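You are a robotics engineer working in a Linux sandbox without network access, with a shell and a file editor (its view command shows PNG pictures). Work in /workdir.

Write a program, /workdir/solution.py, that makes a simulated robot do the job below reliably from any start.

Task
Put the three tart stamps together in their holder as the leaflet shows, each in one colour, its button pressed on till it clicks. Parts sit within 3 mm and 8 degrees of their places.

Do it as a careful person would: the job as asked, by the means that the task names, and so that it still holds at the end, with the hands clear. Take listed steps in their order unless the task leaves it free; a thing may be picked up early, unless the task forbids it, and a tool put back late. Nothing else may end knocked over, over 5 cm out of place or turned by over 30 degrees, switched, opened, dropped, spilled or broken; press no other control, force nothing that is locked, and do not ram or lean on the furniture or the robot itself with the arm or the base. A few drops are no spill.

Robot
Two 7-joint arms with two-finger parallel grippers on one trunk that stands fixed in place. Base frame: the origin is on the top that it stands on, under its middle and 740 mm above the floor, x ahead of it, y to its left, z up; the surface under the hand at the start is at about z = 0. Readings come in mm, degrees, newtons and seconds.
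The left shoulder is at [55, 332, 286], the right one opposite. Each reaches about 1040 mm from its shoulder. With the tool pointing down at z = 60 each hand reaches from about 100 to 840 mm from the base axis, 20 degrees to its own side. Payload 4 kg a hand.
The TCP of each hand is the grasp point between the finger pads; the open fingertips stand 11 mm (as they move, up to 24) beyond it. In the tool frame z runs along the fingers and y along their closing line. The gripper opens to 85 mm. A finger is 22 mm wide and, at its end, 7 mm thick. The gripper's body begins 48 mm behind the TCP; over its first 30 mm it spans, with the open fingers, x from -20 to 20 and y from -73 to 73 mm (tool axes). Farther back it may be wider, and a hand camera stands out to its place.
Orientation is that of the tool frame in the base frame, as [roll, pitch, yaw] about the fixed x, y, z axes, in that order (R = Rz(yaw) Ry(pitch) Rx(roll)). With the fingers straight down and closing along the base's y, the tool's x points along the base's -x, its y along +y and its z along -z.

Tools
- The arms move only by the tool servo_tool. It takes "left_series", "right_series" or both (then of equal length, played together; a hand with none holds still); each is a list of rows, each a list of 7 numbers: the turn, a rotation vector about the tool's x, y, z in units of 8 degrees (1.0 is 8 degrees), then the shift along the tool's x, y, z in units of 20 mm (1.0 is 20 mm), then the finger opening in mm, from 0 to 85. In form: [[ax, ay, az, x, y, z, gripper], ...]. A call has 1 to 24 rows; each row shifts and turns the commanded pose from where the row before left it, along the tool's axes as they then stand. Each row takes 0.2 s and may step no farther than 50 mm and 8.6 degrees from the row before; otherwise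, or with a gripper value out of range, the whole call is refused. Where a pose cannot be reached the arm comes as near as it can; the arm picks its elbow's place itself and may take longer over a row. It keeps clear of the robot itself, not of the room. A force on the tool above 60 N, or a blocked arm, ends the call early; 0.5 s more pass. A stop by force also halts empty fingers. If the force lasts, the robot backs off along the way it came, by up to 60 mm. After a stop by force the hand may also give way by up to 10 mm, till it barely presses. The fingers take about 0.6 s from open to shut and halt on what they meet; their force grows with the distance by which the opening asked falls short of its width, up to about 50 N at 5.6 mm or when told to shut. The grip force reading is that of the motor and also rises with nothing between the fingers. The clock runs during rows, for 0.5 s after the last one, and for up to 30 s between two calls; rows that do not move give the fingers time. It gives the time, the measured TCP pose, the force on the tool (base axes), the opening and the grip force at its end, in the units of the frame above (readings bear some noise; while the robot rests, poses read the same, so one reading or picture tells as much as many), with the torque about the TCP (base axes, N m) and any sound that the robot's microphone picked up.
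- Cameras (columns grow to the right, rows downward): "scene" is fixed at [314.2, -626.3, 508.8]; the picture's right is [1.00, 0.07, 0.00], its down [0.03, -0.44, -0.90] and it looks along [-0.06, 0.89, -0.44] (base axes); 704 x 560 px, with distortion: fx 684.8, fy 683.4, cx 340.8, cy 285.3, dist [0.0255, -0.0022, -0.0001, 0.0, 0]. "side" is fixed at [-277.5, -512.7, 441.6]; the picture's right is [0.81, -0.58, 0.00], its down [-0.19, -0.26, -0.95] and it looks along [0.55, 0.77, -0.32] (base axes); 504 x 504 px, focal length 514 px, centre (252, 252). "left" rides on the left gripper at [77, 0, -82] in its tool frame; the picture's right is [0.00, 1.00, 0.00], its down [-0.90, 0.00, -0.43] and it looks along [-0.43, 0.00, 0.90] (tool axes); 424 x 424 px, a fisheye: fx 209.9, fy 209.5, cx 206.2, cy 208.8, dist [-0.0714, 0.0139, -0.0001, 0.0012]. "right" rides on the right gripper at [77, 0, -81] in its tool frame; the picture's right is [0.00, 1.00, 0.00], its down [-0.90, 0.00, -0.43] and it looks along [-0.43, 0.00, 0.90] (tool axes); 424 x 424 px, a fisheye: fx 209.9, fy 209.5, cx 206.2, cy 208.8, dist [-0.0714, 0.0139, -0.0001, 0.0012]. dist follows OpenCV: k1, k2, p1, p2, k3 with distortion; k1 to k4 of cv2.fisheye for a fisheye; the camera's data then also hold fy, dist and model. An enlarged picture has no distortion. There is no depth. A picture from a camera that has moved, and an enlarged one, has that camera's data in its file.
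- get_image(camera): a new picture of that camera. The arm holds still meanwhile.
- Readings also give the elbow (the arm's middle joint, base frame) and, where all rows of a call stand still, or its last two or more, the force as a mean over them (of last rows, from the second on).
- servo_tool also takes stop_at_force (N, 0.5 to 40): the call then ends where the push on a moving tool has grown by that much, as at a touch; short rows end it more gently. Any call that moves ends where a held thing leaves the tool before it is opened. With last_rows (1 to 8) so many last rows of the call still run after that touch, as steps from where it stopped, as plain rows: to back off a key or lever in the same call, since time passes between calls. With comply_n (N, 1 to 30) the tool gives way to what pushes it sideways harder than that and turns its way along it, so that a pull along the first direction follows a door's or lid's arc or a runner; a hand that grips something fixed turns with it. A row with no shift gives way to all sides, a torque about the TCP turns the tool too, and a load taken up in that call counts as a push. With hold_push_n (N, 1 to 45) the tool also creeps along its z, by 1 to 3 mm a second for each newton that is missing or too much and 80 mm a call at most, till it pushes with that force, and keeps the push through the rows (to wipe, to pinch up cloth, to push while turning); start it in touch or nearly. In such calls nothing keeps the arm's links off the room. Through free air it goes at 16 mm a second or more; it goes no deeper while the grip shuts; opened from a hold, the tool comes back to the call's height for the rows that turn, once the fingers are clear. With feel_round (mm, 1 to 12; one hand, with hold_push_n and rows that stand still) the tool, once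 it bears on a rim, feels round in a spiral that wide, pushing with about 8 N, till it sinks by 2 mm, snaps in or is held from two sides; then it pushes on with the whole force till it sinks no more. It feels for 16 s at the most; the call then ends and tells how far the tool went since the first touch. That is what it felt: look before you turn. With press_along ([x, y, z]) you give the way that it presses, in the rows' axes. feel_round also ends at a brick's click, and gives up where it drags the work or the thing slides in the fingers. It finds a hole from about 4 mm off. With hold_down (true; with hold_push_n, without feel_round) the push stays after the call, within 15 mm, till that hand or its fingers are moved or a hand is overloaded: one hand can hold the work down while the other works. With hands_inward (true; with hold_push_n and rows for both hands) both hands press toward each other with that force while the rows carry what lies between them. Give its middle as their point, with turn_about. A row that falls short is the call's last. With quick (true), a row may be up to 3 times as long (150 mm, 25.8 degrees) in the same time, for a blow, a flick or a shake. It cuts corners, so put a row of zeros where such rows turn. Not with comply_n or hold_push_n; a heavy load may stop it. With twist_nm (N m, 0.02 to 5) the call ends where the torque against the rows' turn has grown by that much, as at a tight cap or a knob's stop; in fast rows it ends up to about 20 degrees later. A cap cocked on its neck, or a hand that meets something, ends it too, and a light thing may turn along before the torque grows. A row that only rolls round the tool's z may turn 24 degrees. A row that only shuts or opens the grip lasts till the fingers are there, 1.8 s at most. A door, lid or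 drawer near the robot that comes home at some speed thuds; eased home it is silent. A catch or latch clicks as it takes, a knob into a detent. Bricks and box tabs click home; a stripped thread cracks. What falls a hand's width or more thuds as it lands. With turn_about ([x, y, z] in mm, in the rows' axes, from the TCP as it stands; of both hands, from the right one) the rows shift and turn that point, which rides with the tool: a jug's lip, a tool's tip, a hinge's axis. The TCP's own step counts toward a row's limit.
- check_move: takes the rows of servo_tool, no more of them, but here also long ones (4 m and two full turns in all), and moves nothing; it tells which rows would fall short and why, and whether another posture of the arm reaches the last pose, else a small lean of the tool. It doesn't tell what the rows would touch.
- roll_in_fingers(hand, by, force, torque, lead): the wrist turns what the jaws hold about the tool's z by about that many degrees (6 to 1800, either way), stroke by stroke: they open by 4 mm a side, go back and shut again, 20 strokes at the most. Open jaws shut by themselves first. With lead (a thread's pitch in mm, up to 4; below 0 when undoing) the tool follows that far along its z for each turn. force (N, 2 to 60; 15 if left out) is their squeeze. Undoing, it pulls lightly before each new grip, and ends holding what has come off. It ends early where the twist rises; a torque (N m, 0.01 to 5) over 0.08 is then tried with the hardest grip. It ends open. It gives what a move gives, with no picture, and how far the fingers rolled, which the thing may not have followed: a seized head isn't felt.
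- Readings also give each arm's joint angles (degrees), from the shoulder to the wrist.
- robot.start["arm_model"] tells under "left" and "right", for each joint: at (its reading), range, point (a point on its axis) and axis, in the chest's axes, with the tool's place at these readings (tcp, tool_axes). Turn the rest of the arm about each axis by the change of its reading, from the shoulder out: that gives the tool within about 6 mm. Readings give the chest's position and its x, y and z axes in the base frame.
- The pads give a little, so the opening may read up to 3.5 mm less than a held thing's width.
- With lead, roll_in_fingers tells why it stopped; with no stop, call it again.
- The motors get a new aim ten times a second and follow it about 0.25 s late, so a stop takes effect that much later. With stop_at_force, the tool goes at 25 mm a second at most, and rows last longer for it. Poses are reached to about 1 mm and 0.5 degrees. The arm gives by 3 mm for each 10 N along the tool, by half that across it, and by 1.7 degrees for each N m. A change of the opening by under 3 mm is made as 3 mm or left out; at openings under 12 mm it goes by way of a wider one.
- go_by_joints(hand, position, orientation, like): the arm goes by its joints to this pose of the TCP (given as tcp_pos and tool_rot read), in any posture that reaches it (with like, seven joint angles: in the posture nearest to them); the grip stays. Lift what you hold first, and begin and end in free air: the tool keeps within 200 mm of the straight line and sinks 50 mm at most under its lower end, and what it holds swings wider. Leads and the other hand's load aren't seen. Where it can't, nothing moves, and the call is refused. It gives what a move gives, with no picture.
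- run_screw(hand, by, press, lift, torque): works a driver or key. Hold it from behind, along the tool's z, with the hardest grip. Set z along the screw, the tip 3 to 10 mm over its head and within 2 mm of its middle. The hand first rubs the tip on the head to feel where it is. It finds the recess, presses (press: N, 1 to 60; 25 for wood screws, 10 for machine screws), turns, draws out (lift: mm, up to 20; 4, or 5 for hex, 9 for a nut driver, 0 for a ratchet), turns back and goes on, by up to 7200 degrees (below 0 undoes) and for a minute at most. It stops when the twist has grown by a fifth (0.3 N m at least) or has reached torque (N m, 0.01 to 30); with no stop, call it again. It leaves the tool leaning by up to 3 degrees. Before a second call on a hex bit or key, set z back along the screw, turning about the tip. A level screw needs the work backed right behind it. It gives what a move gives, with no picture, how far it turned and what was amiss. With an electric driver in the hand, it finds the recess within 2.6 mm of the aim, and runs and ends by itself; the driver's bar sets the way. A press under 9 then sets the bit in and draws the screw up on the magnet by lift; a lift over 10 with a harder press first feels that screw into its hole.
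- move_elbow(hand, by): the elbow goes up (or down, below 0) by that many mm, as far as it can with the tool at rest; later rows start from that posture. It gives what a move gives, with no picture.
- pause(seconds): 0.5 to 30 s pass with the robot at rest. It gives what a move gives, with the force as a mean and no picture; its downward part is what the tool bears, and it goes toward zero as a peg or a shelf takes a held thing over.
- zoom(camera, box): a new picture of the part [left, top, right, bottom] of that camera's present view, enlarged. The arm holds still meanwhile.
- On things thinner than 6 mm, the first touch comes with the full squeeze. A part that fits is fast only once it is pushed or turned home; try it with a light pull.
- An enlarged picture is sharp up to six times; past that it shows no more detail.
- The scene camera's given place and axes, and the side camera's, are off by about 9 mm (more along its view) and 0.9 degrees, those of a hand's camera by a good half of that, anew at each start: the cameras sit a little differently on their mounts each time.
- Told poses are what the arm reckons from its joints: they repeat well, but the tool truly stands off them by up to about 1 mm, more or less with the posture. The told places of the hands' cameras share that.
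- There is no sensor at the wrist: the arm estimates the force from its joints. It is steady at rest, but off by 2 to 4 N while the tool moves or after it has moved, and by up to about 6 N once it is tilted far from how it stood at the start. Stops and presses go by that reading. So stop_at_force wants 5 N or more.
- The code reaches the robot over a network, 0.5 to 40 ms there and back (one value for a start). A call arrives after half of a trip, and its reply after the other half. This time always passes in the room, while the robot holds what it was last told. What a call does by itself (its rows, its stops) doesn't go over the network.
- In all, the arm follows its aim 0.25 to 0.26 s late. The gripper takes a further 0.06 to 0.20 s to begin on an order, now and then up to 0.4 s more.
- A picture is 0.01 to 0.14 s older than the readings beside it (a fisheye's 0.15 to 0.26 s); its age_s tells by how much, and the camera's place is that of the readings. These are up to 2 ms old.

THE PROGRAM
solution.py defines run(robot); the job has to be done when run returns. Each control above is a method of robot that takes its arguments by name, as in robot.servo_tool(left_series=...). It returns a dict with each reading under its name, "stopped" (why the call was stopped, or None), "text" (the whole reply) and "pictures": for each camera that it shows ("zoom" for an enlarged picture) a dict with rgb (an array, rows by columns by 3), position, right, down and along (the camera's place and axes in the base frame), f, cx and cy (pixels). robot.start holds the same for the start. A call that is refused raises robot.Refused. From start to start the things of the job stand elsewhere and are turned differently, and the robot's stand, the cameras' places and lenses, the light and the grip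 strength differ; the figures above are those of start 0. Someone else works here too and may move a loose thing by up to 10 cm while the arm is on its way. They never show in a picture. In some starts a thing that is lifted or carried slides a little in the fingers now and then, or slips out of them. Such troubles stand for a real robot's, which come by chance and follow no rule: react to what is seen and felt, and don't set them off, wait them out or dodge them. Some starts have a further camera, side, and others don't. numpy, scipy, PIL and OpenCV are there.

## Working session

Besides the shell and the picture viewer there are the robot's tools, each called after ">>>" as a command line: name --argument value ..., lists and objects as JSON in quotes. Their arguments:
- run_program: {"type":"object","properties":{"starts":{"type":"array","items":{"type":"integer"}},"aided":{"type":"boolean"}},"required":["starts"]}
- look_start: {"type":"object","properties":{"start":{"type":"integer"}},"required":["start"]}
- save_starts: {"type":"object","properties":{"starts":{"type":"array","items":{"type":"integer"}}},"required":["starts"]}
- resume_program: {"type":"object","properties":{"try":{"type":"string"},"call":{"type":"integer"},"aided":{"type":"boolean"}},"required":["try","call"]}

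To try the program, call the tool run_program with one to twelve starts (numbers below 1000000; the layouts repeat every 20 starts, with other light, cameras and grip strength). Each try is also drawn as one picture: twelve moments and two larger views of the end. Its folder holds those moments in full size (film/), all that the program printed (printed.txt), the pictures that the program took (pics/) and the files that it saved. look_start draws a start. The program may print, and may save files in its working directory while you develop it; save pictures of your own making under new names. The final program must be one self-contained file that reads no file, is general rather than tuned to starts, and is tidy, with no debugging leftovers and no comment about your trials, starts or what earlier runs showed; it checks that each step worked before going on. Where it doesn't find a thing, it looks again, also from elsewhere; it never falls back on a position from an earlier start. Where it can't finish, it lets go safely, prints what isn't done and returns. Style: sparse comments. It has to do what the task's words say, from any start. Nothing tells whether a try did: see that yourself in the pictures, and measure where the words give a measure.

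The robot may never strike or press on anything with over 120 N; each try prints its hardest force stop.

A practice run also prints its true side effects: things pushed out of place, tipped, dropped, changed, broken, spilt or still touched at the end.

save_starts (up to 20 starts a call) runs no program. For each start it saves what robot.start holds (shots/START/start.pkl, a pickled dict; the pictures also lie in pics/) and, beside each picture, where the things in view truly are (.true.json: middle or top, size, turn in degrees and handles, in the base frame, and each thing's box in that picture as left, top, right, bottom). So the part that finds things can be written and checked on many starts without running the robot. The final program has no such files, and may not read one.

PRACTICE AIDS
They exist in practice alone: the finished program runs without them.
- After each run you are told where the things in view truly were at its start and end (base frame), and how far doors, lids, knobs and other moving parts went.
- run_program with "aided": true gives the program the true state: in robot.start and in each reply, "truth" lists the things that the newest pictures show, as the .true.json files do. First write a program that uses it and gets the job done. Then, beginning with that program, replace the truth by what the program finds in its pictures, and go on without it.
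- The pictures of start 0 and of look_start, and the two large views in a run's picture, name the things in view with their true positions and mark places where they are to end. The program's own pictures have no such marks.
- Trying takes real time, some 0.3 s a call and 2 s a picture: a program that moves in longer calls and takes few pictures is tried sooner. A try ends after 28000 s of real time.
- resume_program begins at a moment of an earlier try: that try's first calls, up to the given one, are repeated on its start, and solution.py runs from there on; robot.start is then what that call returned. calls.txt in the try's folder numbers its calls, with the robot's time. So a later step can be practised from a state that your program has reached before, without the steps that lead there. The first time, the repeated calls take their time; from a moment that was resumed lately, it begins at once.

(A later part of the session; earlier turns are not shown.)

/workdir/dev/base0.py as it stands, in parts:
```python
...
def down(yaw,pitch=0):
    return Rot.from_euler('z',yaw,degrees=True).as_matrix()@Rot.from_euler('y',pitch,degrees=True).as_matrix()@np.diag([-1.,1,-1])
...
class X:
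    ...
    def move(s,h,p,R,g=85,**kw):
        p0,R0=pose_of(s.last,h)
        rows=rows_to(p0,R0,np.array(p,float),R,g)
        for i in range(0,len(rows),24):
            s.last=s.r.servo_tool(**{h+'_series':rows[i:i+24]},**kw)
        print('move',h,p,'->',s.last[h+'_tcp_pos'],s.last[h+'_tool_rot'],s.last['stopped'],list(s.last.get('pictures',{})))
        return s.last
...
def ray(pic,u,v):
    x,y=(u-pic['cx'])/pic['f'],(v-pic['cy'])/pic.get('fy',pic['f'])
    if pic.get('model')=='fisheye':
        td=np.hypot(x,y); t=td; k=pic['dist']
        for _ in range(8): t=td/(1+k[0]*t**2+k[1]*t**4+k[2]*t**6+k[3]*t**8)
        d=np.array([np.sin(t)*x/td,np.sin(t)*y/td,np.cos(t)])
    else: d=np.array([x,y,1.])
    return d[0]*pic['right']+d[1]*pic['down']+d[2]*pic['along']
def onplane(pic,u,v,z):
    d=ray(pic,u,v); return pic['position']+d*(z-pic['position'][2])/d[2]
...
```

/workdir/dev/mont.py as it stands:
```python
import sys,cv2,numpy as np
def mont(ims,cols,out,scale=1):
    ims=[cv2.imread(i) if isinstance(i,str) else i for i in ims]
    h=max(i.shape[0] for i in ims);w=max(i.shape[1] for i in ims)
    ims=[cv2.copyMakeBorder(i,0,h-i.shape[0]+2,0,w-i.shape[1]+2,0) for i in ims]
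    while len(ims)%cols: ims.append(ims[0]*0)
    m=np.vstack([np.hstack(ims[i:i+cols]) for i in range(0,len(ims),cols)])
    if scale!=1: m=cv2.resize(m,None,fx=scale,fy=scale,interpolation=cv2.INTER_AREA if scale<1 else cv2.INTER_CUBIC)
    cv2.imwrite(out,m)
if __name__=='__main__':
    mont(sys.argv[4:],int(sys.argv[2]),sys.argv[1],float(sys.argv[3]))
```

>>> run_program --starts '[0]' --aided true

```text
start 0: the program ran to its end; ended at 47 s after 41 calls; force stops 0; side effects: none; picture: runs/006_start0/film.png
truly, at the start (base frame, mm): yellow stamp plunger middle [226.0, 303.0, 34.0], turned -106.0 degrees; yellow stamp shell middle [151.0, 51.0, 17.0], turned 164.0 degrees; stamp spring middle [419.0, 256.0, 11.0], turned 87.0 degrees; green stamp plunger middle [319.0, 389.0, 34.0], turned 167.0 degrees; green stamp shell middle [330.0, -63.0, 17.0], turned -92.0 degrees; stamp spring middle [80.0, 60.0, 11.0], turned 15.0 degrees; orange stamp plunger middle [326.0, 109.0, 34.0], turned 176.0 degrees; orange stamp shell middle [402.0, -106.0, 17.0], turned -37.0 degrees; stamp spring middle [113.0, 132.0, 11.0], turned -28.0 degrees; yellow stamp button middle [159.0, 260.0, 10.0], turned 113.0 degrees; green stamp button middle [338.0, 196.0, 10.0], turned -6.0 degrees; orange stamp button middle [335.0, 53.0, 10.0], turned 125.0 degrees; tart stamp leaflet middle [560.0, 87.0, 133.0], turned -92.0 degrees; brass thumb nut middle [320.0, -147.0, 9.0], turned -90.0 degrees; bearing block middle [230.0, -154.0, 15.0], turned -90.0 degrees; brass thumb nut middle [320.0, -205.0, 9.0], turned -90.0 degrees
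truly, at the end (base frame, mm): yellow stamp plunger middle [226.0, 303.0, 34.0], turned -106.0 degrees; yellow stamp shell middle [151.0, 51.0, 17.0], turned 164.0 degrees; stamp spring middle [419.0, 256.0, 11.0], turned 87.0 degrees; green stamp plunger middle [319.0, 389.0, 34.0], turned 167.0 degrees; green stamp shell middle [330.0, -63.0, 17.0], turned -92.0 degrees; stamp spring middle [80.0, 60.0, 11.0], turned 15.0 degrees; orange stamp plunger middle [326.0, 109.0, 34.0], turned 176.0 degrees; orange stamp shell middle [402.0, -106.0, 17.0], turned -37.0 degrees; stamp spring middle [113.0, 132.0, 11.0], turned -28.0 degrees; yellow stamp button middle [159.0, 260.0, 10.0], turned 113.0 degrees; green stamp button middle [338.0, 196.0, 10.0], turned -6.0 degrees; orange stamp button middle [335.0, 53.0, 10.0], turned 125.0 degrees; pastry roller leaflet middle [569.0, -460.0, 133.0], turned -90.0 degrees; tart stamp leaflet middle [560.0, 87.0, 133.0], turned -92.0 degrees; roller bridge middle [410.0, -235.0, 12.0], turned -90.0 degrees; roller spacer middle [320.0, -310.0, 5.0], turned -90.0 degrees
g': array([-0.059 ,  0.8937, -0.4447]), 'f': 1544.4, 'cx': 225.7, 'cy': 534.5, 'age_s': 0.031, 'rgb': (563, 704, 3)}
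g1_52 [np.float64(247.9754846567444), np.float64(48.69945307289419), np.float64(547.9754846567444), np.float64(298.6994530728942)] {'position': array([ 314.2, -626.3,  508.8]), 'right': array([0.9978, 0.0659, 0.    ]), 'down': array([ 0.0293, -0.4437, -0.8957]), 'along': array([-0.059 ,  0.8937, -0.4447]), 'f': 1544.4, 'cx': 225.7, 'cy': 534.5, 'age_s': 0.014, 'rgb': (563, 704, 3)}
g1_36 [np.float64(247.9754846567444), np.float64(48.69945307289419), np.float64(547.9754846567444), np.float64(298.6994530728942)] {'position': array([ 314.2, -626.3,  508.8]), 'right': array([0.9978, 0.0659, 0.    ]), 'down': array([ 0.0293, -0.4437, -0.8957]), 'along': array([-0.059 ,  0.8937, -0.4447]), 'f': 1544.4, 'cx': 225.7, 'cy': 534.5, 'age_s': 0.031, 'rgb': (563, 704, 3)}
g1_20 [np.float64(247.9754846567444), np.float64(48.69945307289419), np.float64(547.9754846567444), np.float64(298.6994530728942)] {'position': array([ 314.2, -626.3,  508.8]), 'right': array([0.9978, 0.0659, 0.    ]), 'down': array([ 0.0293, -0.4437, -0.8957]), 'along': array([-0.059 ,  0.8937, -0.4447]), 'f': 1544.4, 'cx': 225.7, 'cy': 534.5, 'age_s': 0.014, 'rgb': (563, 704, 3)}
g1_8 [np.float64(247.9754846567444), np.float64(48.69945307289419), np.float64(547.9754846567444), np.float64(298.6994530728942)] {'position': array([ 314.2, -626.3,  508.8]), 'right': array([0.9978, 0.0659, 0.    ]), 'down': array([ 0.0293, -0.4437, -0.8957]), 'along': array([-0.059 ,  0.8937, -0.4447]), 'f': 1544.4, 'cx': 225.7, 'cy': 534.5, 'age_s': 0.032, 'rgb': (563, 704, 3)}
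move left [330, 250, 300] -> [329.8, 249.9, 300.3] [179.8, 0.3, -119.7] None []
time: 46.7
left_tcp_pos: [329.9, 249.8, 300.1]
left_tool_rot: [179.7, 0.2, -119.8]
left_contact_force: [0.6, -1.2, -0.3]
left_wrist_torque: [0.12, -0.05, -0.04]
left_width: 85.1
left_gripper_force: 0.1
left_joint angles: [-113.6, -60.7, -47.1, 109.1, -44.0, 113.4, -175.7]
left_elbow: [201.0, -11.0, 488.1]
left hand out of reach, approached as far as the arm can: row 1
right_tcp_pos: [478.3, -330.4, 380.2]
right_tool_rot: [179.8, -0.4, 89.9]
right_contact_force: [-0.9, 1.6, 2.0]
right_wrist_torque: [-0.3, -0.18, -0.07]
right_width: 85.1
right_gripper_force: 0.1
right_joint angles: [16.5, 14.3, 23.3, 77.3, -6.0, 89.4, 96.1]
right_elbow: [164.0, -305.0, 692.8]
chest position: [0.1, 0.0, 285.9]
chest axes: [[1.0, 0.0, 0.0], [0.0, 1.0, 0.0], [0.0, 0.0, 1.0]]
```

```bash
cd /workdir; cd runs/006*; grep -v "'position'" printed.txt | cut -c1-700; python3 ../../dev/mont.py ../../tmp/a.png 4 1.1 mast?.png lbase.png; python3 - <<'E'
import sys; sys.path.insert(0,'../../dev')
from base0 import *
from mont import mont
ims=[]
for n in ['g0_85','g1_85','g1_52','g1_36','g1_20','g1_8']:
    q=pickle.load(open(n+'.pkl','rb')); p,R=q['tcp']; ax=R[:,0] if n[1]=='0' else R[:,1]
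    a,z=np.meshgrid(np.arange(-130,130,.5),np.arange(-240,50,.5))
    W=p+a[...,None]*ax+z[...,None]*R[:,2]-q['position']
    u=W@q['right']/(W@q['along'])*q['f']+q['cx']; v=W@q['down']/(W@q['along'])*q['f']+q['cy']
    im=cv2.remap(q['rgb'][...,::-1].copy(),u.astype('f'),v.astype('f'),1)
    im=(255*(im/255.)**.6).astype(np.uint8)
    for k in range(-120,130,20): cv2.line(im,(2*(k+130),0),(2*(k+130),580),(0,255,255) if k else (0,0,255)); cv2.putText(im,str(k),(2*(k+130),575),0,.35,(0,0,255))
    for k in range(-240,50,20): cv2.line(im,(0,2*(k+240)),(520,2*(k+240)),(0,255,255) if k else (0,0,255)); cv2.putText(im,str(k),(0,2*(k+240)),0,.35,(0,0,255))
    ims.append(im)
mont(ims,3,'../../tmp/b.png')
E
```

```text
CHECK [300, 100, 100] {'stopped': None, 'text': 'every row is in reach', 'every row is in reach': '', 'truth': [{'name': 'yellow stamp plunger', 'centre': [226.0, 303.0, 34.0], 'size': [35.0, 35.0, 69.0], 'yaw': -106.0, 'tilt': 0, 'foot_top_z': [0.0, 69.0]}, {'name': 'yellow stamp shell', 'centre': [151.0, 51.0, 17.0], 'size': [42.0, 42.0, 34.0], 'yaw': 164.0, 'tilt': 0, 'foot_top_z': [0.0, 34.0]}, {'name': 'stamp spring', 'centre': [419.0, 256.0, 11.0], 'size': [14.0, 14.0, 22.0], 'yaw': 87.0, 'tilt': 0, 'foot_top_z': [0.0, 22.0]}, {'name': 'green stamp plunger', 'centre': [319.0, 389.0, 34.0], 'size': [36.0, 36.0, 69.0], 'yaw': 167.0, 'tilt': 0, 'foot_top_z': [0.0, 69.0]}, {'name': 'green 
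CHECK [300, 600, 100] {'stopped': None, 'text': 'right hand would fall short: row 1 (row 1: joint 4 at its end (1 is at the shoulder); short by 310.0 mm and 46.0 degrees; no clear posture reaches the last pose from here)', 'right hand would fall short': 'row 1 (row 1: joint 4 at its end (1 is at the shoulder); short by 310.0 mm and 46.0 degrees; no clear posture reaches the last pose from here)', 'truth': [{'name': 'yellow stamp plunger', 'centre': [226.0, 303.0, 34.0], 'size': [35.0, 35.0, 69.0], 'yaw': -106.0, 'tilt': 0, 'foot_top_z': [0.0, 69.0]}, {'name': 'yellow stamp shell', 'centre': [151.0, 51.0, 17.0], 'size': [42.0, 42.0, 34.0], 'yaw': 164.0, 'tilt': 0, 'foot_top_z': [0.0, 34.0]}, 
CHECK [60, 0, 40] {'stopped': None, 'text': "right hand would fall short: row 1 (row 1: the arm would meet the robot's body; short by 44.0 mm and 9.0 degrees; no clear posture reaches the last pose from here)", 'right hand would fall short': "row 1 (row 1: the arm would meet the robot's body; short by 44.0 mm and 9.0 degrees; no clear posture reaches the last pose from here)", 'truth': [{'name': 'yellow stamp plunger', 'centre': [226.0, 303.0, 34.0], 'size': [35.0, 35.0, 69.0], 'yaw': -106.0, 'tilt': 0, 'foot_top_z': [0.0, 69.0]}, {'name': 'yellow stamp shell', 'centre': [151.0, 51.0, 17.0], 'size': [42.0, 42.0, 34.0], 'yaw': 164.0, 'tilt': 0, 'foot_top_z': [0.0, 34.0]}, {'name': 'stamp spri
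CHECK [86, -3, 35] {'stopped': None, 'text': "right hand would fall short: row 1 (row 1: the arm would meet the robot's body; short by 29.0 mm and 6.0 degrees; no clear posture reaches the last pose from here)", 'right hand would fall short': "row 1 (row 1: the arm would meet the robot's body; short by 29.0 mm and 6.0 degrees; no clear posture reaches the last pose from here)", 'truth': [{'name': 'yellow stamp plunger', 'centre': [226.0, 303.0, 34.0], 'size': [35.0, 35.0, 69.0], 'yaw': -106.0, 'tilt': 0, 'foot_top_z': [0.0, 69.0]}, {'name': 'yellow stamp shell', 'centre': [151.0, 51.0, 17.0], 'size': [42.0, 42.0, 34.0], 'yaw': 164.0, 'tilt': 0, 'foot_top_z': [0.0, 34.0]}, {'name': 'stamp spr
CHECK [110, -3, 35] {'stopped': None, 'text': 'every row is in reach', 'every row is in reach': '', 'truth': [{'name': 'yellow stamp plunger', 'centre': [226.0, 303.0, 34.0], 'size': [35.0, 35.0, 69.0], 'yaw': -106.0, 'tilt': 0, 'foot_top_z': [0.0, 69.0]}, {'name': 'yellow stamp shell', 'centre': [151.0, 51.0, 17.0], 'size': [42.0, 42.0, 34.0], 'yaw': 164.0, 'tilt': 0, 'foot_top_z': [0.0, 34.0]}, {'name': 'stamp spring', 'centre': [419.0, 256.0, 11.0], 'size': [14.0, 14.0, 22.0], 'yaw': 87.0, 'tilt': 0, 'foot_top_z': [0.0, 22.0]}, {'name': 'green stamp plunger', 'centre': [319.0, 389.0, 34.0], 'size': [36.0, 36.0, 69.0], 'yaw': 167.0, 'tilt': 0, 'foot_top_z': [0.0, 69.0]}, {'name': 'green st
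CHECK [220, 300, 200] {'stopped': None, 'text': 'right hand would fall short: row 1 (row 1: the arm would meet the other arm; short by 90.0 mm and 24.0 degrees; no clear posture reaches the last pose from here; it does with the tool turned by [21.0, 21.0, 0.0] degrees about the base axes)', 'right hand would fall short': 'row 1 (row 1: the arm would meet the other arm; short by 90.0 mm and 24.0 degrees; no clear posture reaches the last pose from here; it does with the tool turned by [21.0, 21.0, 0.0] degrees about the base axes)', 'truth': [{'name': 'yellow stamp plunger', 'centre': [226.0, 303.0, 34.0], 'size': [35.0, 35.0, 69.0], 'yaw': -106.0, 'tilt': 0, 'foot_top_z': [0.0, 69.0]}, {'nam
CHECK [300, 100, 100] {'stopped': None, 'text': 'right hand would fall short: row 1 (row 1: joint 6, 7 at its end (1 is at the shoulder); short by 80.0 mm and 58.0 degrees; another posture of the arm reaches the last pose)', 'right hand would fall short': 'row 1 (row 1: joint 6, 7 at its end (1 is at the shoulder); short by 80.0 mm and 58.0 degrees; another posture of the arm reaches the last pose)', 'truth': [{'name': 'yellow stamp plunger', 'centre': [226.0, 303.0, 34.0], 'size': [35.0, 35.0, 69.0], 'yaw': -106.0, 'tilt': 0, 'foot_top_z': [0.0, 69.0]}, {'name': 'yellow stamp shell', 'centre': [151.0, 51.0, 17.0], 'size': [42.0, 42.0, 34.0], 'yaw': 164.0, 'tilt': 0, 'foot_top_z': [0.0, 34.0
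CHECK [120, 330, 40] {'stopped': None, 'text': "left hand would fall short: row 1 (row 1: the arm would meet the robot's body; short by 228.0 mm and 0.0 degrees; no clear posture reaches the last pose from here)", 'left hand would fall short': "row 1 (row 1: the arm would meet the robot's body; short by 228.0 mm and 0.0 degrees; no clear posture reaches the last pose from here)", 'truth': [{'name': 'yellow stamp plunger', 'centre': [226.0, 303.0, 34.0], 'size': [35.0, 35.0, 69.0], 'yaw': -106.0, 'tilt': 0, 'foot_top_z': [0.0, 69.0]}, {'name': 'yellow stamp shell', 'centre': [151.0, 51.0, 17.0], 'size': [42.0, 42.0, 34.0], 'yaw': 164.0, 'tilt': 0, 'foot_top_z': [0.0, 34.0]}, {'name': 'stamp s
move right [330, -150, 330] -> [329.0, -150.1, 328.9] [-179.8, 0.2, 89.7] None []
move right [250, -150, 250] -> [250.8, -149.7, 250.0] [-179.9, -0.2, 1.0] None []
move right [330, -150, 330] -> [330.1, -150.0, 330.5] [180.0, -0.3, 90.6] None []
move right [330, -150, 330] -> [330.0, -149.5, 330.4] [-180.0, 0.2, 179.9] None []
move right [260, -120, 200] -> [260.0, -120.2, 200.3] [-179.7, -35.1, 154.8] None []
move right [260, 60, 220] -> [261.5, 59.0, 220.0] [180.0, -35.2, -165.4] None []
move right [140, -130, 260] -> [141.7, -131.4, 260.2] [179.6, -10.1, 120.2] None []
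move right [330, -150, 330] -> [330.3, -150.5, 329.5] [-179.7, 0.0, 120.1] None []
move right [480, -330, 380] -> [478.3, -330.4, 380.1] [179.8, -0.4, 89.9] None []
move left [330, 250, 300] -> [330.2, 250.6, 299.8] [179.6, 0.1, -119.9] None []
move left [330. 150. 170.] -> [330.1, 148.9, 171.0] [-162.1, 0.3, 178.7] None []
move left [330. 150. 170.] -> [329.9, 150.3, 170.1] [-171.4, -15.8, -119.5] None []
move left [330, 250, 300] -> [329.8, 249.9, 300.3] [179.8, 0.3, -119.7] None []
time: 46.7
left_tcp_pos: [329.9, 249.8, 300.1]
left_tool_rot: [179.7, 0.2, -119.8]
left_contact_force: [0.6, -1.2, -0.3]
left_wrist_torque: [0.12, -0.05, -0.04]
left_width: 85.1
left_gripper_force: 0.1
left_joint angles: [-113.6, -60.7, -47.1, 109.1, -44.0, 113.4, -175.7]
left_elbow: [201.0, -11.0, 488.1]
left hand out of reach, approached as far as the arm can: row 1
right_tcp_pos: [478.3, -330.4, 380.2]
right_tool_rot: [179.8, -0.4, 89.9]
right_contact_force: [-0.9, 1.6, 2.0]
right_wrist_torque: [-0.3, -0.18, -0.07]
right_width: 85.1
right_gripper_force: 0.1
right_joint angles: [16.5, 14.3, 23.3, 77.3, -6.0, 89.4, 96.1]
right_elbow: [164.0, -305.0, 692.8]
chest position: [0.1, 0.0, 285.9]
chest axes: [[1.0, 0.0, 0.0], [0.0, 1.0, 0.0], [0.0, 0.0, 1.0]]
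```

View /workdir/tmp/a.png

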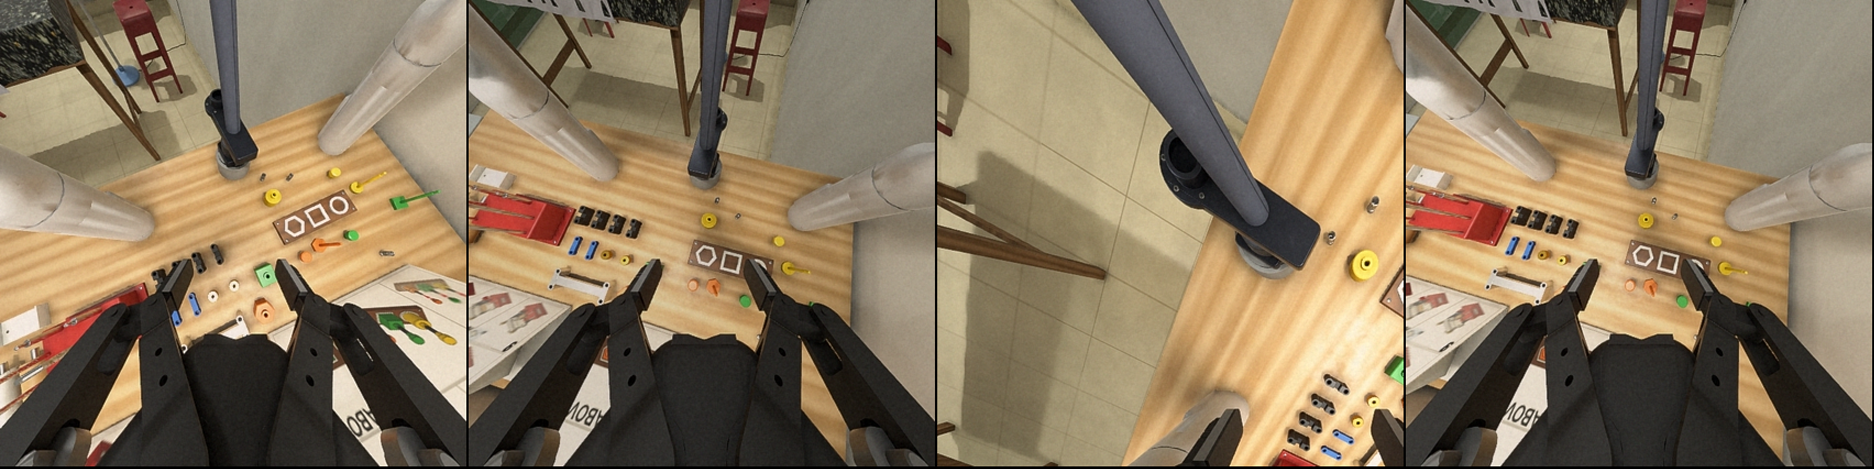

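View /workdir/tmp/b.png

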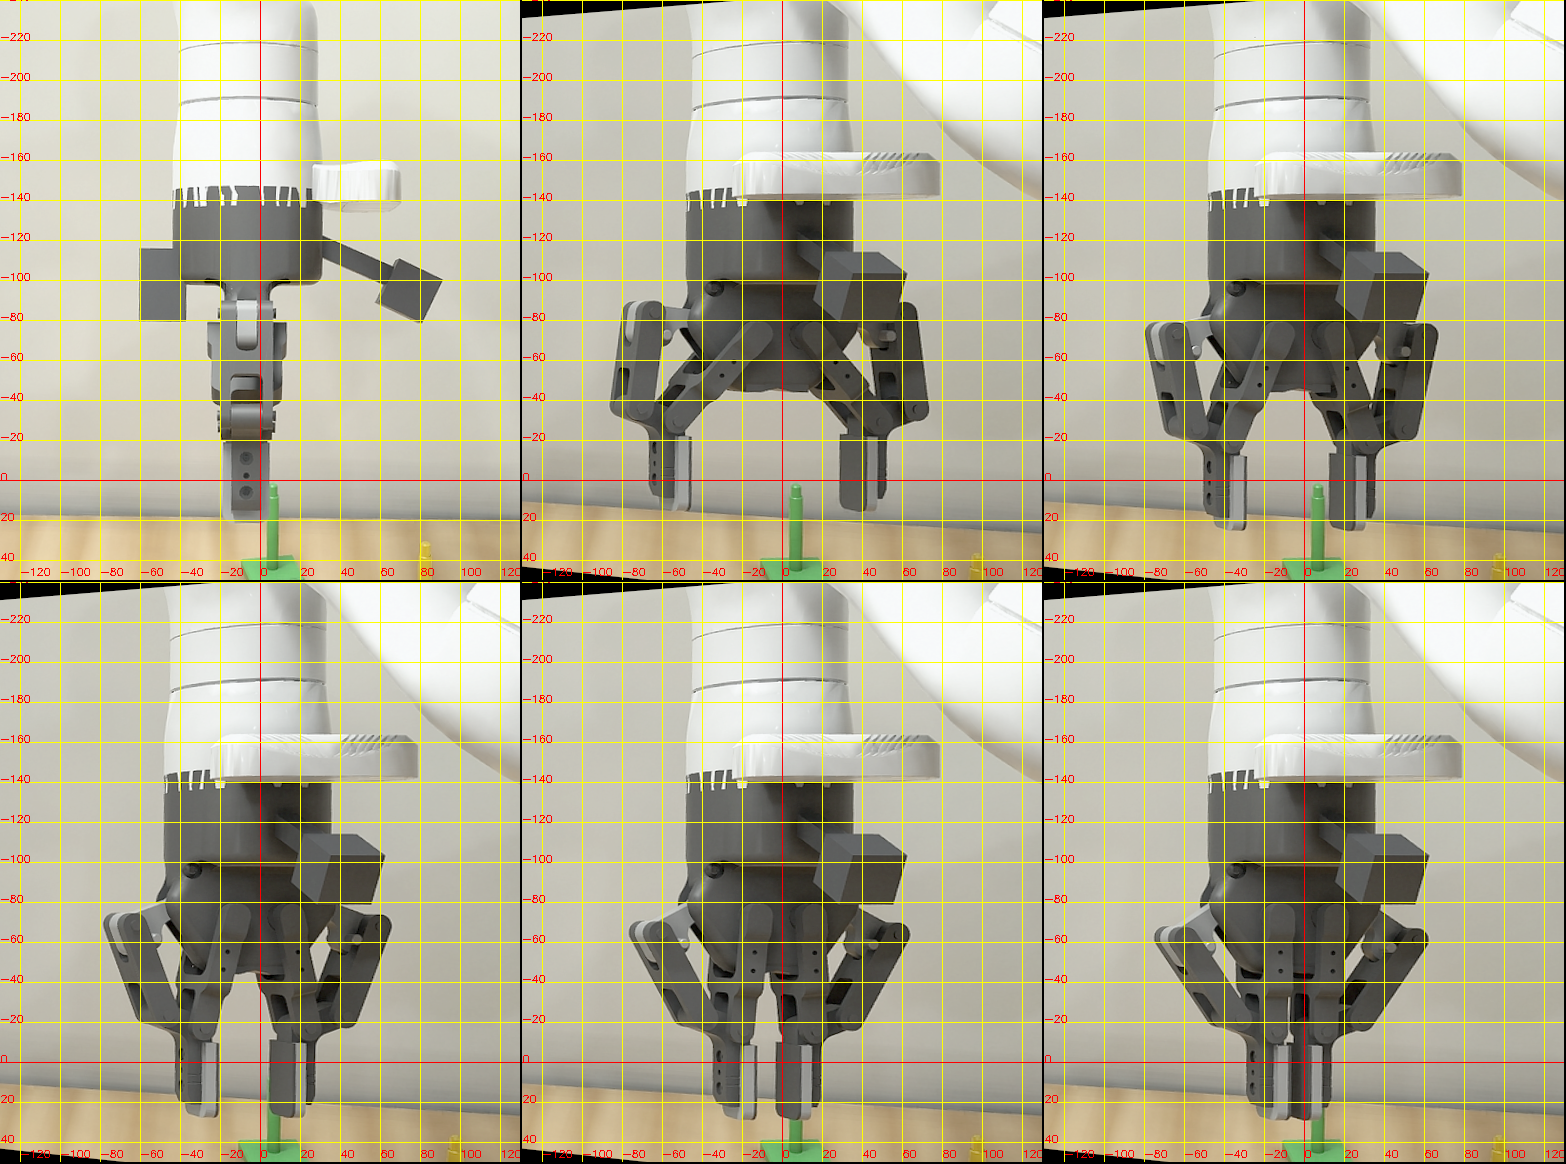

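```bash
cd /workdir; python3 - <<'E'
import pickle,numpy as np
for s in range(20):
    d=pickle.load(open(f'shots/{s}/start.pkl','rb'))
    print(s,d['left_tcp_pos'],d['left_joint angles'],d['left_elbow'],'|',d['right_joint angles'])
E
```

```text
0 [218.1, 306.6, 320.8] [-72.0, -34.6, -35.2, 119.0, -19.1, 90.4, -138.3] [-20.8, 101.8, 629.7] | [48.8, 23.6, 0.1, 75.4, -0.1, 81.0, 131.3]
1 [277.9, 366.3, 311.1] [-95.3, -27.2, -51.5, 114.5, -21.1, 83.7, -130.5] [70.1, 133.2, 658.1] | [48.4, 22.6, 0.2, 73.2, -0.1, 84.1, 131.8]
2 [250.4, 385.8, 337.3] [-92.5, -27.0, -42.2, 112.6, -17.8, 88.2, -125.8] [61.0, 135.1, 659.0] | [50.7, 25.5, 0.4, 72.5, -0.1, 82.0, 129.7]
3 [286.7, 359.5, 245.0] [-104.3, -29.6, -62.6, 123.6, -27.3, 73.1, -126.3] [104.1, 122.1, 649.0] | [47.8, 21.9, 0.3, 73.5, -0.1, 84.6, 132.5]
4 [435.0, 451.1, 316.9] [8.3, 12.8, 33.4, 91.9, -7.2, 77.5, -153.8] [156.1, 321.9, 695.0] | [48.9, 25.0, -0.1, 80.7, 0.0, 74.3, 131.0]
5 [281.7, 363.4, 293.0] [-86.6, -21.3, -53.0, 117.0, -17.3, 76.8, -140.4] [42.9, 173.1, 675.9] | [50.2, 27.1, -0.1, 80.5, 0.0, 72.4, 129.7]
6 [368.0, 449.5, 338.4] [-3.2, 2.5, 19.3, 98.3, -0.8, 79.3, -157.5] [80.0, 337.1, 706.1] | [52.0, 27.4, -0.5, 63.2, 0.2, 89.3, 127.4]
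7 [373.4, 395.2, 309.5] [-129.5, -38.2, -70.8, 102.3, -35.8, 91.7, -117.8] [221.0, 119.9, 612.9] | [46.9, 21.1, 1.0, 81.4, -0.5, 77.4, 133.9]
8 [288.3, 358.7, 342.3] [-91.9, -25.5, -51.1, 108.5, -19.7, 88.2, -135.8] [58.0, 144.2, 662.9] | [52.2, 26.7, 1.4, 71.4, -0.8, 81.9, 129.1]
9 [299.2, 453.5, 318.3] [-44.5, -4.6, -15.3, 108.6, -1.2, 75.9, -150.5] [31.0, 309.0, 705.1] | [49.0, 38.2, 4.7, 54.9, -3.0, 87.0, 135.0]
10 [270.3, 372.0, 259.9] [-87.3, -20.0, -53.6, 123.1, -17.0, 69.8, -138.5] [45.0, 182.2, 679.9] | [49.9, 24.0, 0.9, 72.2, -0.3, 83.8, 130.9]
11 [333.9, 317.2, 328.8] [-101.1, -30.4, -63.9, 105.4, -27.0, 89.1, -138.8] [93.0, 115.2, 646.1] | [48.5, 24.9, -0.2, 81.7, 0.1, 73.4, 131.2]
12 [304.0, 345.9, 280.3] [-103.7, -32.2, -60.8, 116.6, -28.0, 81.5, -128.4] [106.0, 106.0, 639.0] | [47.5, 25.8, -1.6, 84.5, 0.7, 69.8, 130.7]
13 [254.1, 277.8, 307.1] [-86.8, -41.1, -45.5, 117.4, -28.0, 93.6, -132.6] [37.0, 51.2, 599.9] | [49.3, 27.0, -0.9, 81.7, 0.4, 71.3, 129.7]
14 [291.7, 356.6, 273.0] [-98.1, -26.5, -59.8, 119.1, -23.5, 76.1, -132.9] [79.1, 138.1, 660.0] | [49.4, 26.3, 0.1, 82.9, 0.0, 70.7, 130.7]
15 [269.1, 372.4, 293.2] [-94.9, -26.7, -51.0, 118.3, -20.7, 79.9, -129.1] [68.9, 137.1, 659.9] | [48.3, 37.3, 4.4, 55.3, -2.7, 87.4, 135.2]
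16 [212.2, 310.8, 255.7] [-58.9, -28.0, -36.2, 130.3, -16.8, 73.6, -149.1] [-48.9, 162.1, 655.9] | [49.1, 24.3, 0.0, 76.9, -0.1, 78.8, 131.1]
17 [404.2, 219.6, 345.5] [-1.1, 8.0, -21.8, 91.4, 3.0, 81.1, 159.1] [116.1, 337.1, 703.0] | [-10.0, 17.8, -45.5, 87.8, 12.8, 79.8, 143.7]
18 [246.1, 284.6, 288.9] [-86.7, -41.2, -45.3, 121.2, -27.9, 90.4, -130.7] [37.1, 50.1, 598.9] | [51.8, 27.5, 1.7, 79.9, -0.8, 72.6, 130.0]
19 [311.2, 338.6, 298.2] [-97.8, -27.1, -62.0, 113.0, -24.1, 81.3, -137.5] [77.8, 134.1, 658.2] | [49.4, 24.4, 0.5, 77.5, -0.2, 78.1, 131.1]
```

```bash
cd /workdir; python3 - <<'E'
import sys; sys.path.insert(0,'dev')
from base0 import *
np.set_printoptions(precision=1,suppress=True)
def tri(obs):
    A=0;b=0
    for p,uv in obs:
        d=ray(p,*uv); d/=np.linalg.norm(d); M=np.eye(3)-np.outer(d,d); A=A+M; b=b+M@p['position']
    return np.linalg.solve(A,b)
m=[pickle.load(open(f'runs/006_start0/mast{i}.pkl','rb')) for i in range(3)]
print(tri([(m[0],(258/1.1,156/1.1)),(m[2],((1321-937)/1.1,228/1.1))]),tri([(m[0],(238/1.1,164/1.1)),(m[2],((1298-937)/1.1,270/1.1))]))
S={s:pickle.load(open(f'shots/{s}/start.pkl','rb'))['pictures']['scene'] for s in range(20)}
p=S[0]
print('leaflet',onplane(p,530,527,0),onplane(p,490,320,0),onplane(p,622,152,265))
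p=S[3]; print(onplane(p,563,441,0),onplane(p,387,310,0),onplane(p,483,123,265))
def ony(p,u,v,y): d=ray(p,u,v); return p['position']+d*(y-p['position'][1])/d[1]
p=S[6]; print([ony(p,*uv,y) for uv,y in [((204,375),-28),((204,357),-28),((130,340),0),((60,110),0),((103,425),0),((190,425),0),((146,447),-45),((146,420),-45)]])
# table's left edge per start
for s,uv in {0:(350,266),1:(300,305),3:(280,277),4:(300,315),6:(400,297),7:(300,255),8:(300,292),9:(200,268),10:(400,262),12:(290,298),13:(400,272),14:(450,318),15:(450,303),16:(300,277)}.items(): print(s,onplane(S[s],*uv,0))
E
cat dev/base0.py > solution.py; cat >> solution.py <<'E'
def run(robot):
    x=X(robot)
    def T(hd,tilt): return down(hd+180,0)@Rot.from_euler('y',tilt,degrees=True).as_matrix()
    def mv(h,p,hd,tilt=0):
        x.move(h,p,T(hd,tilt)); r=x.last; print('   ',r[h+'_joint angles'],r[h+'_elbow'],[l for l in r['text'].split('\n') if 'reach' in l])
    mv('right',[330,-150,350],100)
    mv('left',[330,330,400],100)
    mv('left',[380,330,400],0)
    mv('left',[520,330,660],0,45)
    mv('right',[300,100,300],60)
    mv('right',[300,300,180],70,10)
    mv('right',[320,390,180],70,30)
    mv('right',[160,310,180],80,0)
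    mv('right',[160,310,180],0,0)
    mv('right',[250,140,180],0,0)
    mv('right',[250,140,180],-60,0)
    mv('right',[250,140,180],60,0)
    mv('right',[250,140,180],180,0)
    mv('right',[250,140,180],90,0)
    mv('right',[200,-150,180],90,0)
    mv('right',[330,-250,350],20,0)
    mv('left',[380,330,300],0)
    mv('left',[330,390,180],0)
    mv('left',[250,210,180],0)
    mv('left',[250,210,120],0)
    mv('left',[250,210,120],-90)
    mv('left',[250,210,120],90)
    mv('left',[250,70,120],0)
    mv('left',[230,390,140],0,-20)
    print(robot.move_elbow(hand='left',by=100)['text'])
E
```

```text
[70.4 32.7 88.7] [ 69.8 -22.3  89.7]
leaflet [ 465.9 -121.8   -0. ] [480.2 292.9   0. ] [625.7 283.3 265. ]
[ 541.3 -112.7    0. ] [537.3 305.7  -0. ] [709.2 344.7 265. ]
[array([ 97.8, -28. ,  88.7]), array([ 99.5, -28. , 110.7]), array([ -6.4,   0. , 107.2]), array([-53.9,   0. , 363.8]), array([-59.3,   0. , -14.6]), array([59.7,  0. ,  2.7]), array([ 26.8, -45. ,  -3.3]), array([ 31.1, -45. ,  32.9])]
0 [257.9 474.2   0. ]
1 [271.  476.2   0. ]
3 [436.5 520.7   0. ]
4 [369.3 476.9   0. ]
6 [242.8 493.    0. ]
7 [449.9 531.3  -0. ]
8 [349.2 532.1   0. ]
9 [360.3 552.9   0. ]
10 [305.6 401.3   0. ]
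12 [469.8 479.3   0. ]
13 [256.6 496.9   0. ]
14 [288.9 536.9   0. ]
15 [214.4 583.3   0. ]
16 [437.  443.4   0. ]
```

>>> run_program --starts '[0]' --aided true

```text
start 0: the program ran to its end; ended at 60 s after 25 calls; force stops 0; side effects: none; picture: runs/007_start0/film.png
truly, at the start (base frame, mm): yellow stamp plunger middle [226.0, 303.0, 34.0], turned -106.0 degrees; yellow stamp shell middle [151.0, 51.0, 17.0], turned 164.0 degrees; stamp spring middle [419.0, 256.0, 11.0], turned 87.0 degrees; green stamp plunger middle [319.0, 389.0, 34.0], turned 167.0 degrees; green stamp shell middle [330.0, -63.0, 17.0], turned -92.0 degrees; stamp spring middle [80.0, 60.0, 11.0], turned 15.0 degrees; orange stamp plunger middle [326.0, 109.0, 34.0], turned 176.0 degrees; orange stamp shell middle [402.0, -106.0, 17.0], turned -37.0 degrees; stamp spring middle [113.0, 132.0, 11.0], turned -28.0 degrees; yellow stamp button middle [159.0, 260.0, 10.0], turned 113.0 degrees; green stamp button middle [338.0, 196.0, 10.0], turned -6.0 degrees; orange stamp button middle [335.0, 53.0, 10.0], turned 125.0 degrees; tart stamp leaflet middle [560.0, 87.0, 133.0], turned -92.0 degrees; brass thumb nut middle [320.0, -147.0, 9.0], turned -90.0 degrees; bearing block middle [230.0, -154.0, 15.0], turned -90.0 degrees; brass thumb nut middle [320.0, -205.0, 9.0], turned -90.0 degrees
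truly, at the end (base frame, mm): yellow stamp plunger middle [226.0, 303.0, 34.0], turned -106.0 degrees; yellow stamp shell middle [151.0, 51.0, 17.0], turned 164.0 degrees; stamp spring middle [419.0, 256.0, 11.0], turned 87.0 degrees; green stamp plunger middle [319.0, 389.0, 34.0], turned 167.0 degrees; green stamp shell middle [330.0, -63.0, 17.0], turned -92.0 degrees; stamp spring middle [80.0, 60.0, 11.0], turned 15.0 degrees; orange stamp plunger middle [326.0, 109.0, 34.0], turned 176.0 degrees; orange stamp shell middle [402.0, -106.0, 17.0], turned -37.0 degrees; stamp spring middle [113.0, 132.0, 11.0], turned -28.0 degrees; yellow stamp button middle [159.0, 260.0, 10.0], turned 113.0 degrees; green stamp button middle [338.0, 196.0, 10.0], turned -6.0 degrees; orange stamp button middle [335.0, 53.0, 10.0], turned 125.0 degrees; brass thumb nut middle [320.0, -205.0, 9.0], turned -90.0 degrees; roller bridge middle [410.0, -235.0, 12.0], turned -90.0 degrees; roller spacer middle [320.0, -258.0, 5.0], turned -90.0 degrees; bearing block middle [230.0, -258.0, 15.0], turned -90.0 degrees
 21.4] [153.9, -119.9, 637.9] []
move right [200, -150, 180] -> [200.5, -150.2, 180.8] [-179.8, -0.2, 89.8] None []
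    [52.9, 0.0, 1.6, 133.5, -0.3, 46.5, 38.8] [64.0, -333.0, 707.1] []
move right [330, -250, 350] -> [330.6, -248.4, 351.1] [179.6, -0.1, 20.0] None []
    [33.4, -4.5, 15.0, 102.6, 1.6, 81.7, 1.3] [37.0, -351.9, 704.9] []
move left [380, 330, 300] -> [379.8, 328.0, 299.6] [179.5, 0.0, 0.1] None []
    [-33.0, 4.5, -34.9, 104.2, 2.2, 72.1, -2.6] [80.9, 352.0, 706.0] []
move left [330, 390, 180] -> [330.3, 391.2, 180.7] [179.9, 0.0, 0.1] None []
    [-42.8, 8.5, -33.1, 125.6, 6.2, 47.5, 5.7] [99.1, 374.9, 702.1] []
move left [250, 210, 180] -> [249.6, 210.1, 179.3] [-179.8, -0.1, 0.1] None []
    [-18.1, 1.5, -50.2, 132.9, 1.8, 46.2, -33.5] [62.9, 339.0, 707.1] []
move left [250, 210, 120] -> [250.3, 210.0, 119.2] [-179.7, 0.1, 0.1] None []
    [-8.1, 14.8, -47.2, 139.4, 20.8, 32.4, -56.0] [160.9, 352.0, 694.1] []
move left [250, 210, 120] -> [250.4, 209.6, 121.0] [-180.0, -0.2, -90.5] None []
    [-25.1, 25.8, -73.3, 139.1, 40.0, 40.2, 11.5] [215.9, 414.0, 667.0] []
move left [250, 210, 120] -> [252.7, 209.3, 124.1] [-179.4, 1.0, -126.6] stopped in row 6 (left hand): the arm was blocked (upper arm on something outside); the commanded pose is now the measured one []
    [-27.0, 30.8, -81.0, 138.9, 46.6, 46.0, 38.0] [242.1, 435.2, 650.1] []
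move left [250, 70, 120] -> [250.2, 70.7, 120.0] [-179.8, 0.0, -0.1] None []
    [26.9, 23.1, -34.3, 124.0, 20.9, 38.6, -75.5] [206.9, 262.9, 674.0] []
move left [230, 390, 140] -> [230.4, 389.2, 138.8] [179.7, 19.8, 0.0] None []
    [-40.5, 18.5, -34.0, 130.7, 14.7, 54.8, -4.7] [155.1, 419.0, 686.0] []
time: 59.5
left_tcp_pos: [230.4, 389.1, 138.7]
left_tool_rot: [179.7, 19.8, 0.0]
left_contact_force: [-1.2, -2.7, 0.5]
left_wrist_torque: [0.38, -0.34, -0.19]
left_width: 85.1
left_gripper_force: 0.1
left_joint angles: [-26.5, 16.0, -16.6, 131.1, 9.3, 53.6, 2.8]
left_elbow: [160.1, 385.9, 691.0]
left hand out of reach, approached as far as the arm can: row 1
right_tcp_pos: [330.4, -248.6, 350.8]
right_tool_rot: [179.5, -0.1, 20.2]
right_contact_force: [-0.5, -0.1, 0.9]
right_wrist_torque: [-0.07, -0.21, -0.04]
right_width: 85.1
right_gripper_force: 0.0
right_joint angles: [33.4, -4.6, 15.0, 102.6, 1.7, 81.7, 1.4]
right_elbow: [35.8, -352.0, 704.8]
chest position: [0.1, 0.0, 285.9]
chest axes: [[1.0, 0.0, 0.0], [0.0, 1.0, 0.0], [0.0, 0.0, 1.0]]
hardest press of base, trunk or arm so far: 79 N
stops so far: 1
```

```bash
cd /workdir; cd runs/007*; cat printed.txt | cut -c1-200 | head -62
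```

```text
move right [330, -150, 350] -> [329.5, -149.4, 349.7] [-179.9, 0.1, 100.0] None []
    [45.0, 1.7, 11.9, 97.0, -0.3, 81.5, 66.9] [73.0, -323.9, 706.1] []
move left [330, 330, 400] -> [330.5, 329.8, 400.3] [-179.7, 0.2, 99.7] None []
    [-51.5, -6.9, -43.1, 93.8, -4.9, 91.6, -91.2] [19.9, 291.0, 702.9] []
move left [380, 330, 400] -> [379.5, 330.1, 400.2] [-179.6, -0.1, 0.4] None []
    [-40.0, 2.3, -41.6, 87.8, 1.9, 90.5, -1.9] [65.2, 343.0, 706.0] []
move left [520, 330, 660] -> [519.2, 330.9, 660.8] [180.0, -45.0, -0.2] None []
    [-39.8, -2.6, -34.9, 58.6, -4.8, 78.6, 3.5] [38.3, 320.0, 706.0] []
move right [300, 100, 300] -> [300.6, 99.5, 300.5] [179.8, 0.0, 59.6] None []
    [66.0, 25.7, 8.7, 74.4, -3.6, 80.1, 2.0] [140.1, -164.8, 665.1] []
move right [300, 300, 180] -> [299.3, 300.6, 182.7] [-179.7, -10.3, 70.0] None []
    [70.5, 48.4, 3.8, 56.0, -3.9, 65.4, 3.2] [170.0, -35.0, 565.1] []
move right [320, 390, 180] -> [319.9, 390.3, 181.2] [179.6, -29.6, 70.2] None []
    [71.9, 49.1, 3.7, 61.4, -3.7, 39.9, 2.1] [164.0, -28.9, 561.1] []
move right [160, 310, 180] -> [191.4, 326.0, 177.8] [179.7, -6.4, 78.5] None []
    [80.2, 50.9, 3.9, 51.0, -2.9, 71.7, 1.3] [120.9, -9.0, 551.1] ['right hand out of reach, approached as far as the arm can: row 5 (row 5: the arm would meet the other arm; short by 36.0 mm and 6.0 
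move right [160, 310, 180] -> [191.3, 325.0, 178.9] [179.7, -6.4, 77.0] None []
    [80.4, 50.7, 4.3, 51.3, -3.1, 71.7, -0.1] [119.9, -9.0, 552.1] ['right hand out of reach, approached as far as the arm can: row 1 (row 1: the arm would meet the other arm; short by 3.0 mm and 6.0 
move right [250, 140, 180] -> [249.0, 139.5, 180.1] [-179.8, 0.2, -0.4] None []
    [82.0, 33.9, 23.1, 86.0, -14.5, 62.9, -56.3] [99.0, -97.1, 634.0] []
move right [250, 140, 180] -> [250.2, 140.6, 180.1] [-179.9, -0.3, -60.0] None []
    [90.3, 36.5, 37.3, 85.9, -23.0, 65.5, -108.8] [66.0, -76.9, 621.9] []
move right [250, 140, 180] -> [250.5, 140.6, 180.3] [179.8, 0.2, 60.2] None []
    [72.4, 33.3, 7.3, 84.8, -4.3, 62.3, -4.0] [135.0, -111.0, 637.1] []
move right [250, 140, 180] -> [250.8, 140.2, 179.2] [179.7, 0.1, -179.6] None []
    [53.4, 35.4, -23.7, 84.8, 15.2, 62.6, 100.2] [208.9, -139.0, 630.1] []
move right [250, 140, 180] -> [248.4, 140.5, 181.0] [-179.8, 0.0, 89.7] None []
    [67.2, 33.1, -1.1, 84.9, 0.4, 62.0, 21.4] [153.9, -119.9, 637.9] []
move right [200, -150, 180] -> [200.5, -150.2, 180.8] [-179.8, -0.2, 89.8] None []
    [52.9, 0.0, 1.6, 133.5, -0.3, 46.5, 38.8] [64.0, -333.0, 707.1] []
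move right [330, -250, 350] -> [330.6, -248.4, 351.1] [179.6, -0.1, 20.0] None []
    [33.4, -4.5, 15.0, 102.6, 1.6, 81.7, 1.3] [37.0, -351.9, 704.9] []
move left [380, 330, 300] -> [379.8, 328.0, 299.6] [179.5, 0.0, 0.1] None []
    [-33.0, 4.5, -34.9, 104.2, 2.2, 72.1, -2.6] [80.9, 352.0, 706.0] []
move left [330, 390, 180] -> [330.3, 391.2, 180.7] [179.9, 0.0, 0.1] None []
    [-42.8, 8.5, -33.1, 125.6, 6.2, 47.5, 5.7] [99.1, 374.9, 702.1] []
move left [250, 210, 180] -> [249.6, 210.1, 179.3] [-179.8, -0.1, 0.1] None []
    [-18.1, 1.5, -50.2, 132.9, 1.8, 46.2, -33.5] [62.9, 339.0, 707.1] []
move left [250, 210, 120] -> [250.3, 210.0, 119.2] [-179.7, 0.1, 0.1] None []
    [-8.1, 14.8, -47.2, 139.4, 20.8, 32.4, -56.0] [160.9, 352.0, 694.1] []
move left [250, 210, 120] -> [250.4, 209.6, 121.0] [-180.0, -0.2, -90.5] None []
    [-25.1, 25.8, -73.3, 139.1, 40.0, 40.2, 11.5] [215.9, 414.0, 667.0] []
move left [250, 210, 120] -> [252.7, 209.3, 124.1] [-179.4, 1.0, -126.6] stopped in row 6 (left hand): the arm was blocked (upper arm on something outside); the commanded pose is now the measured one 
    [-27.0, 30.8, -81.0, 138.9, 46.6, 46.0, 38.0] [242.1, 435.2, 650.1] []
move left [250, 70, 120] -> [250.2, 70.7, 120.0] [-179.8, 0.0, -0.1] None []
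    [26.9, 23.1, -34.3, 124.0, 20.9, 38.6, -75.5] [206.9, 262.9, 674.0] []
move left [230, 390, 140] -> [230.4, 389.2, 138.8] [179.7, 19.8, 0.0] None []
    [-40.5, 18.5, -34.0, 130.7, 14.7, 54.8, -4.7] [155.1, 419.0, 686.0] []
time: 59.5
left_tcp_pos: [230.4, 389.1, 138.7]
left_tool_rot: [179.7, 19.8, 0.0]
left_contact_force: [-1.2, -2.7, 0.5]
left_wrist_torque: [0.38, -0.34, -0.19]
left_width: 85.1
left_gripper_force: 0.1
left_joint angles: [-26.5, 16.0, -16.6, 131.1, 9.3, 53.6, 2.8]
left_elbow: [160.1, 385.9, 691.0]
left hand out of reach, approached as far as the arm can: row 1
right_tcp_pos: [330.4, -248.6, 350.8]
right_tool_rot: [179.5, -0.1, 20.2]
right_contact_force: [-0.5, -0.1, 0.9]
right_wrist_torque: [-0.07, -0.21, -0.04]
```

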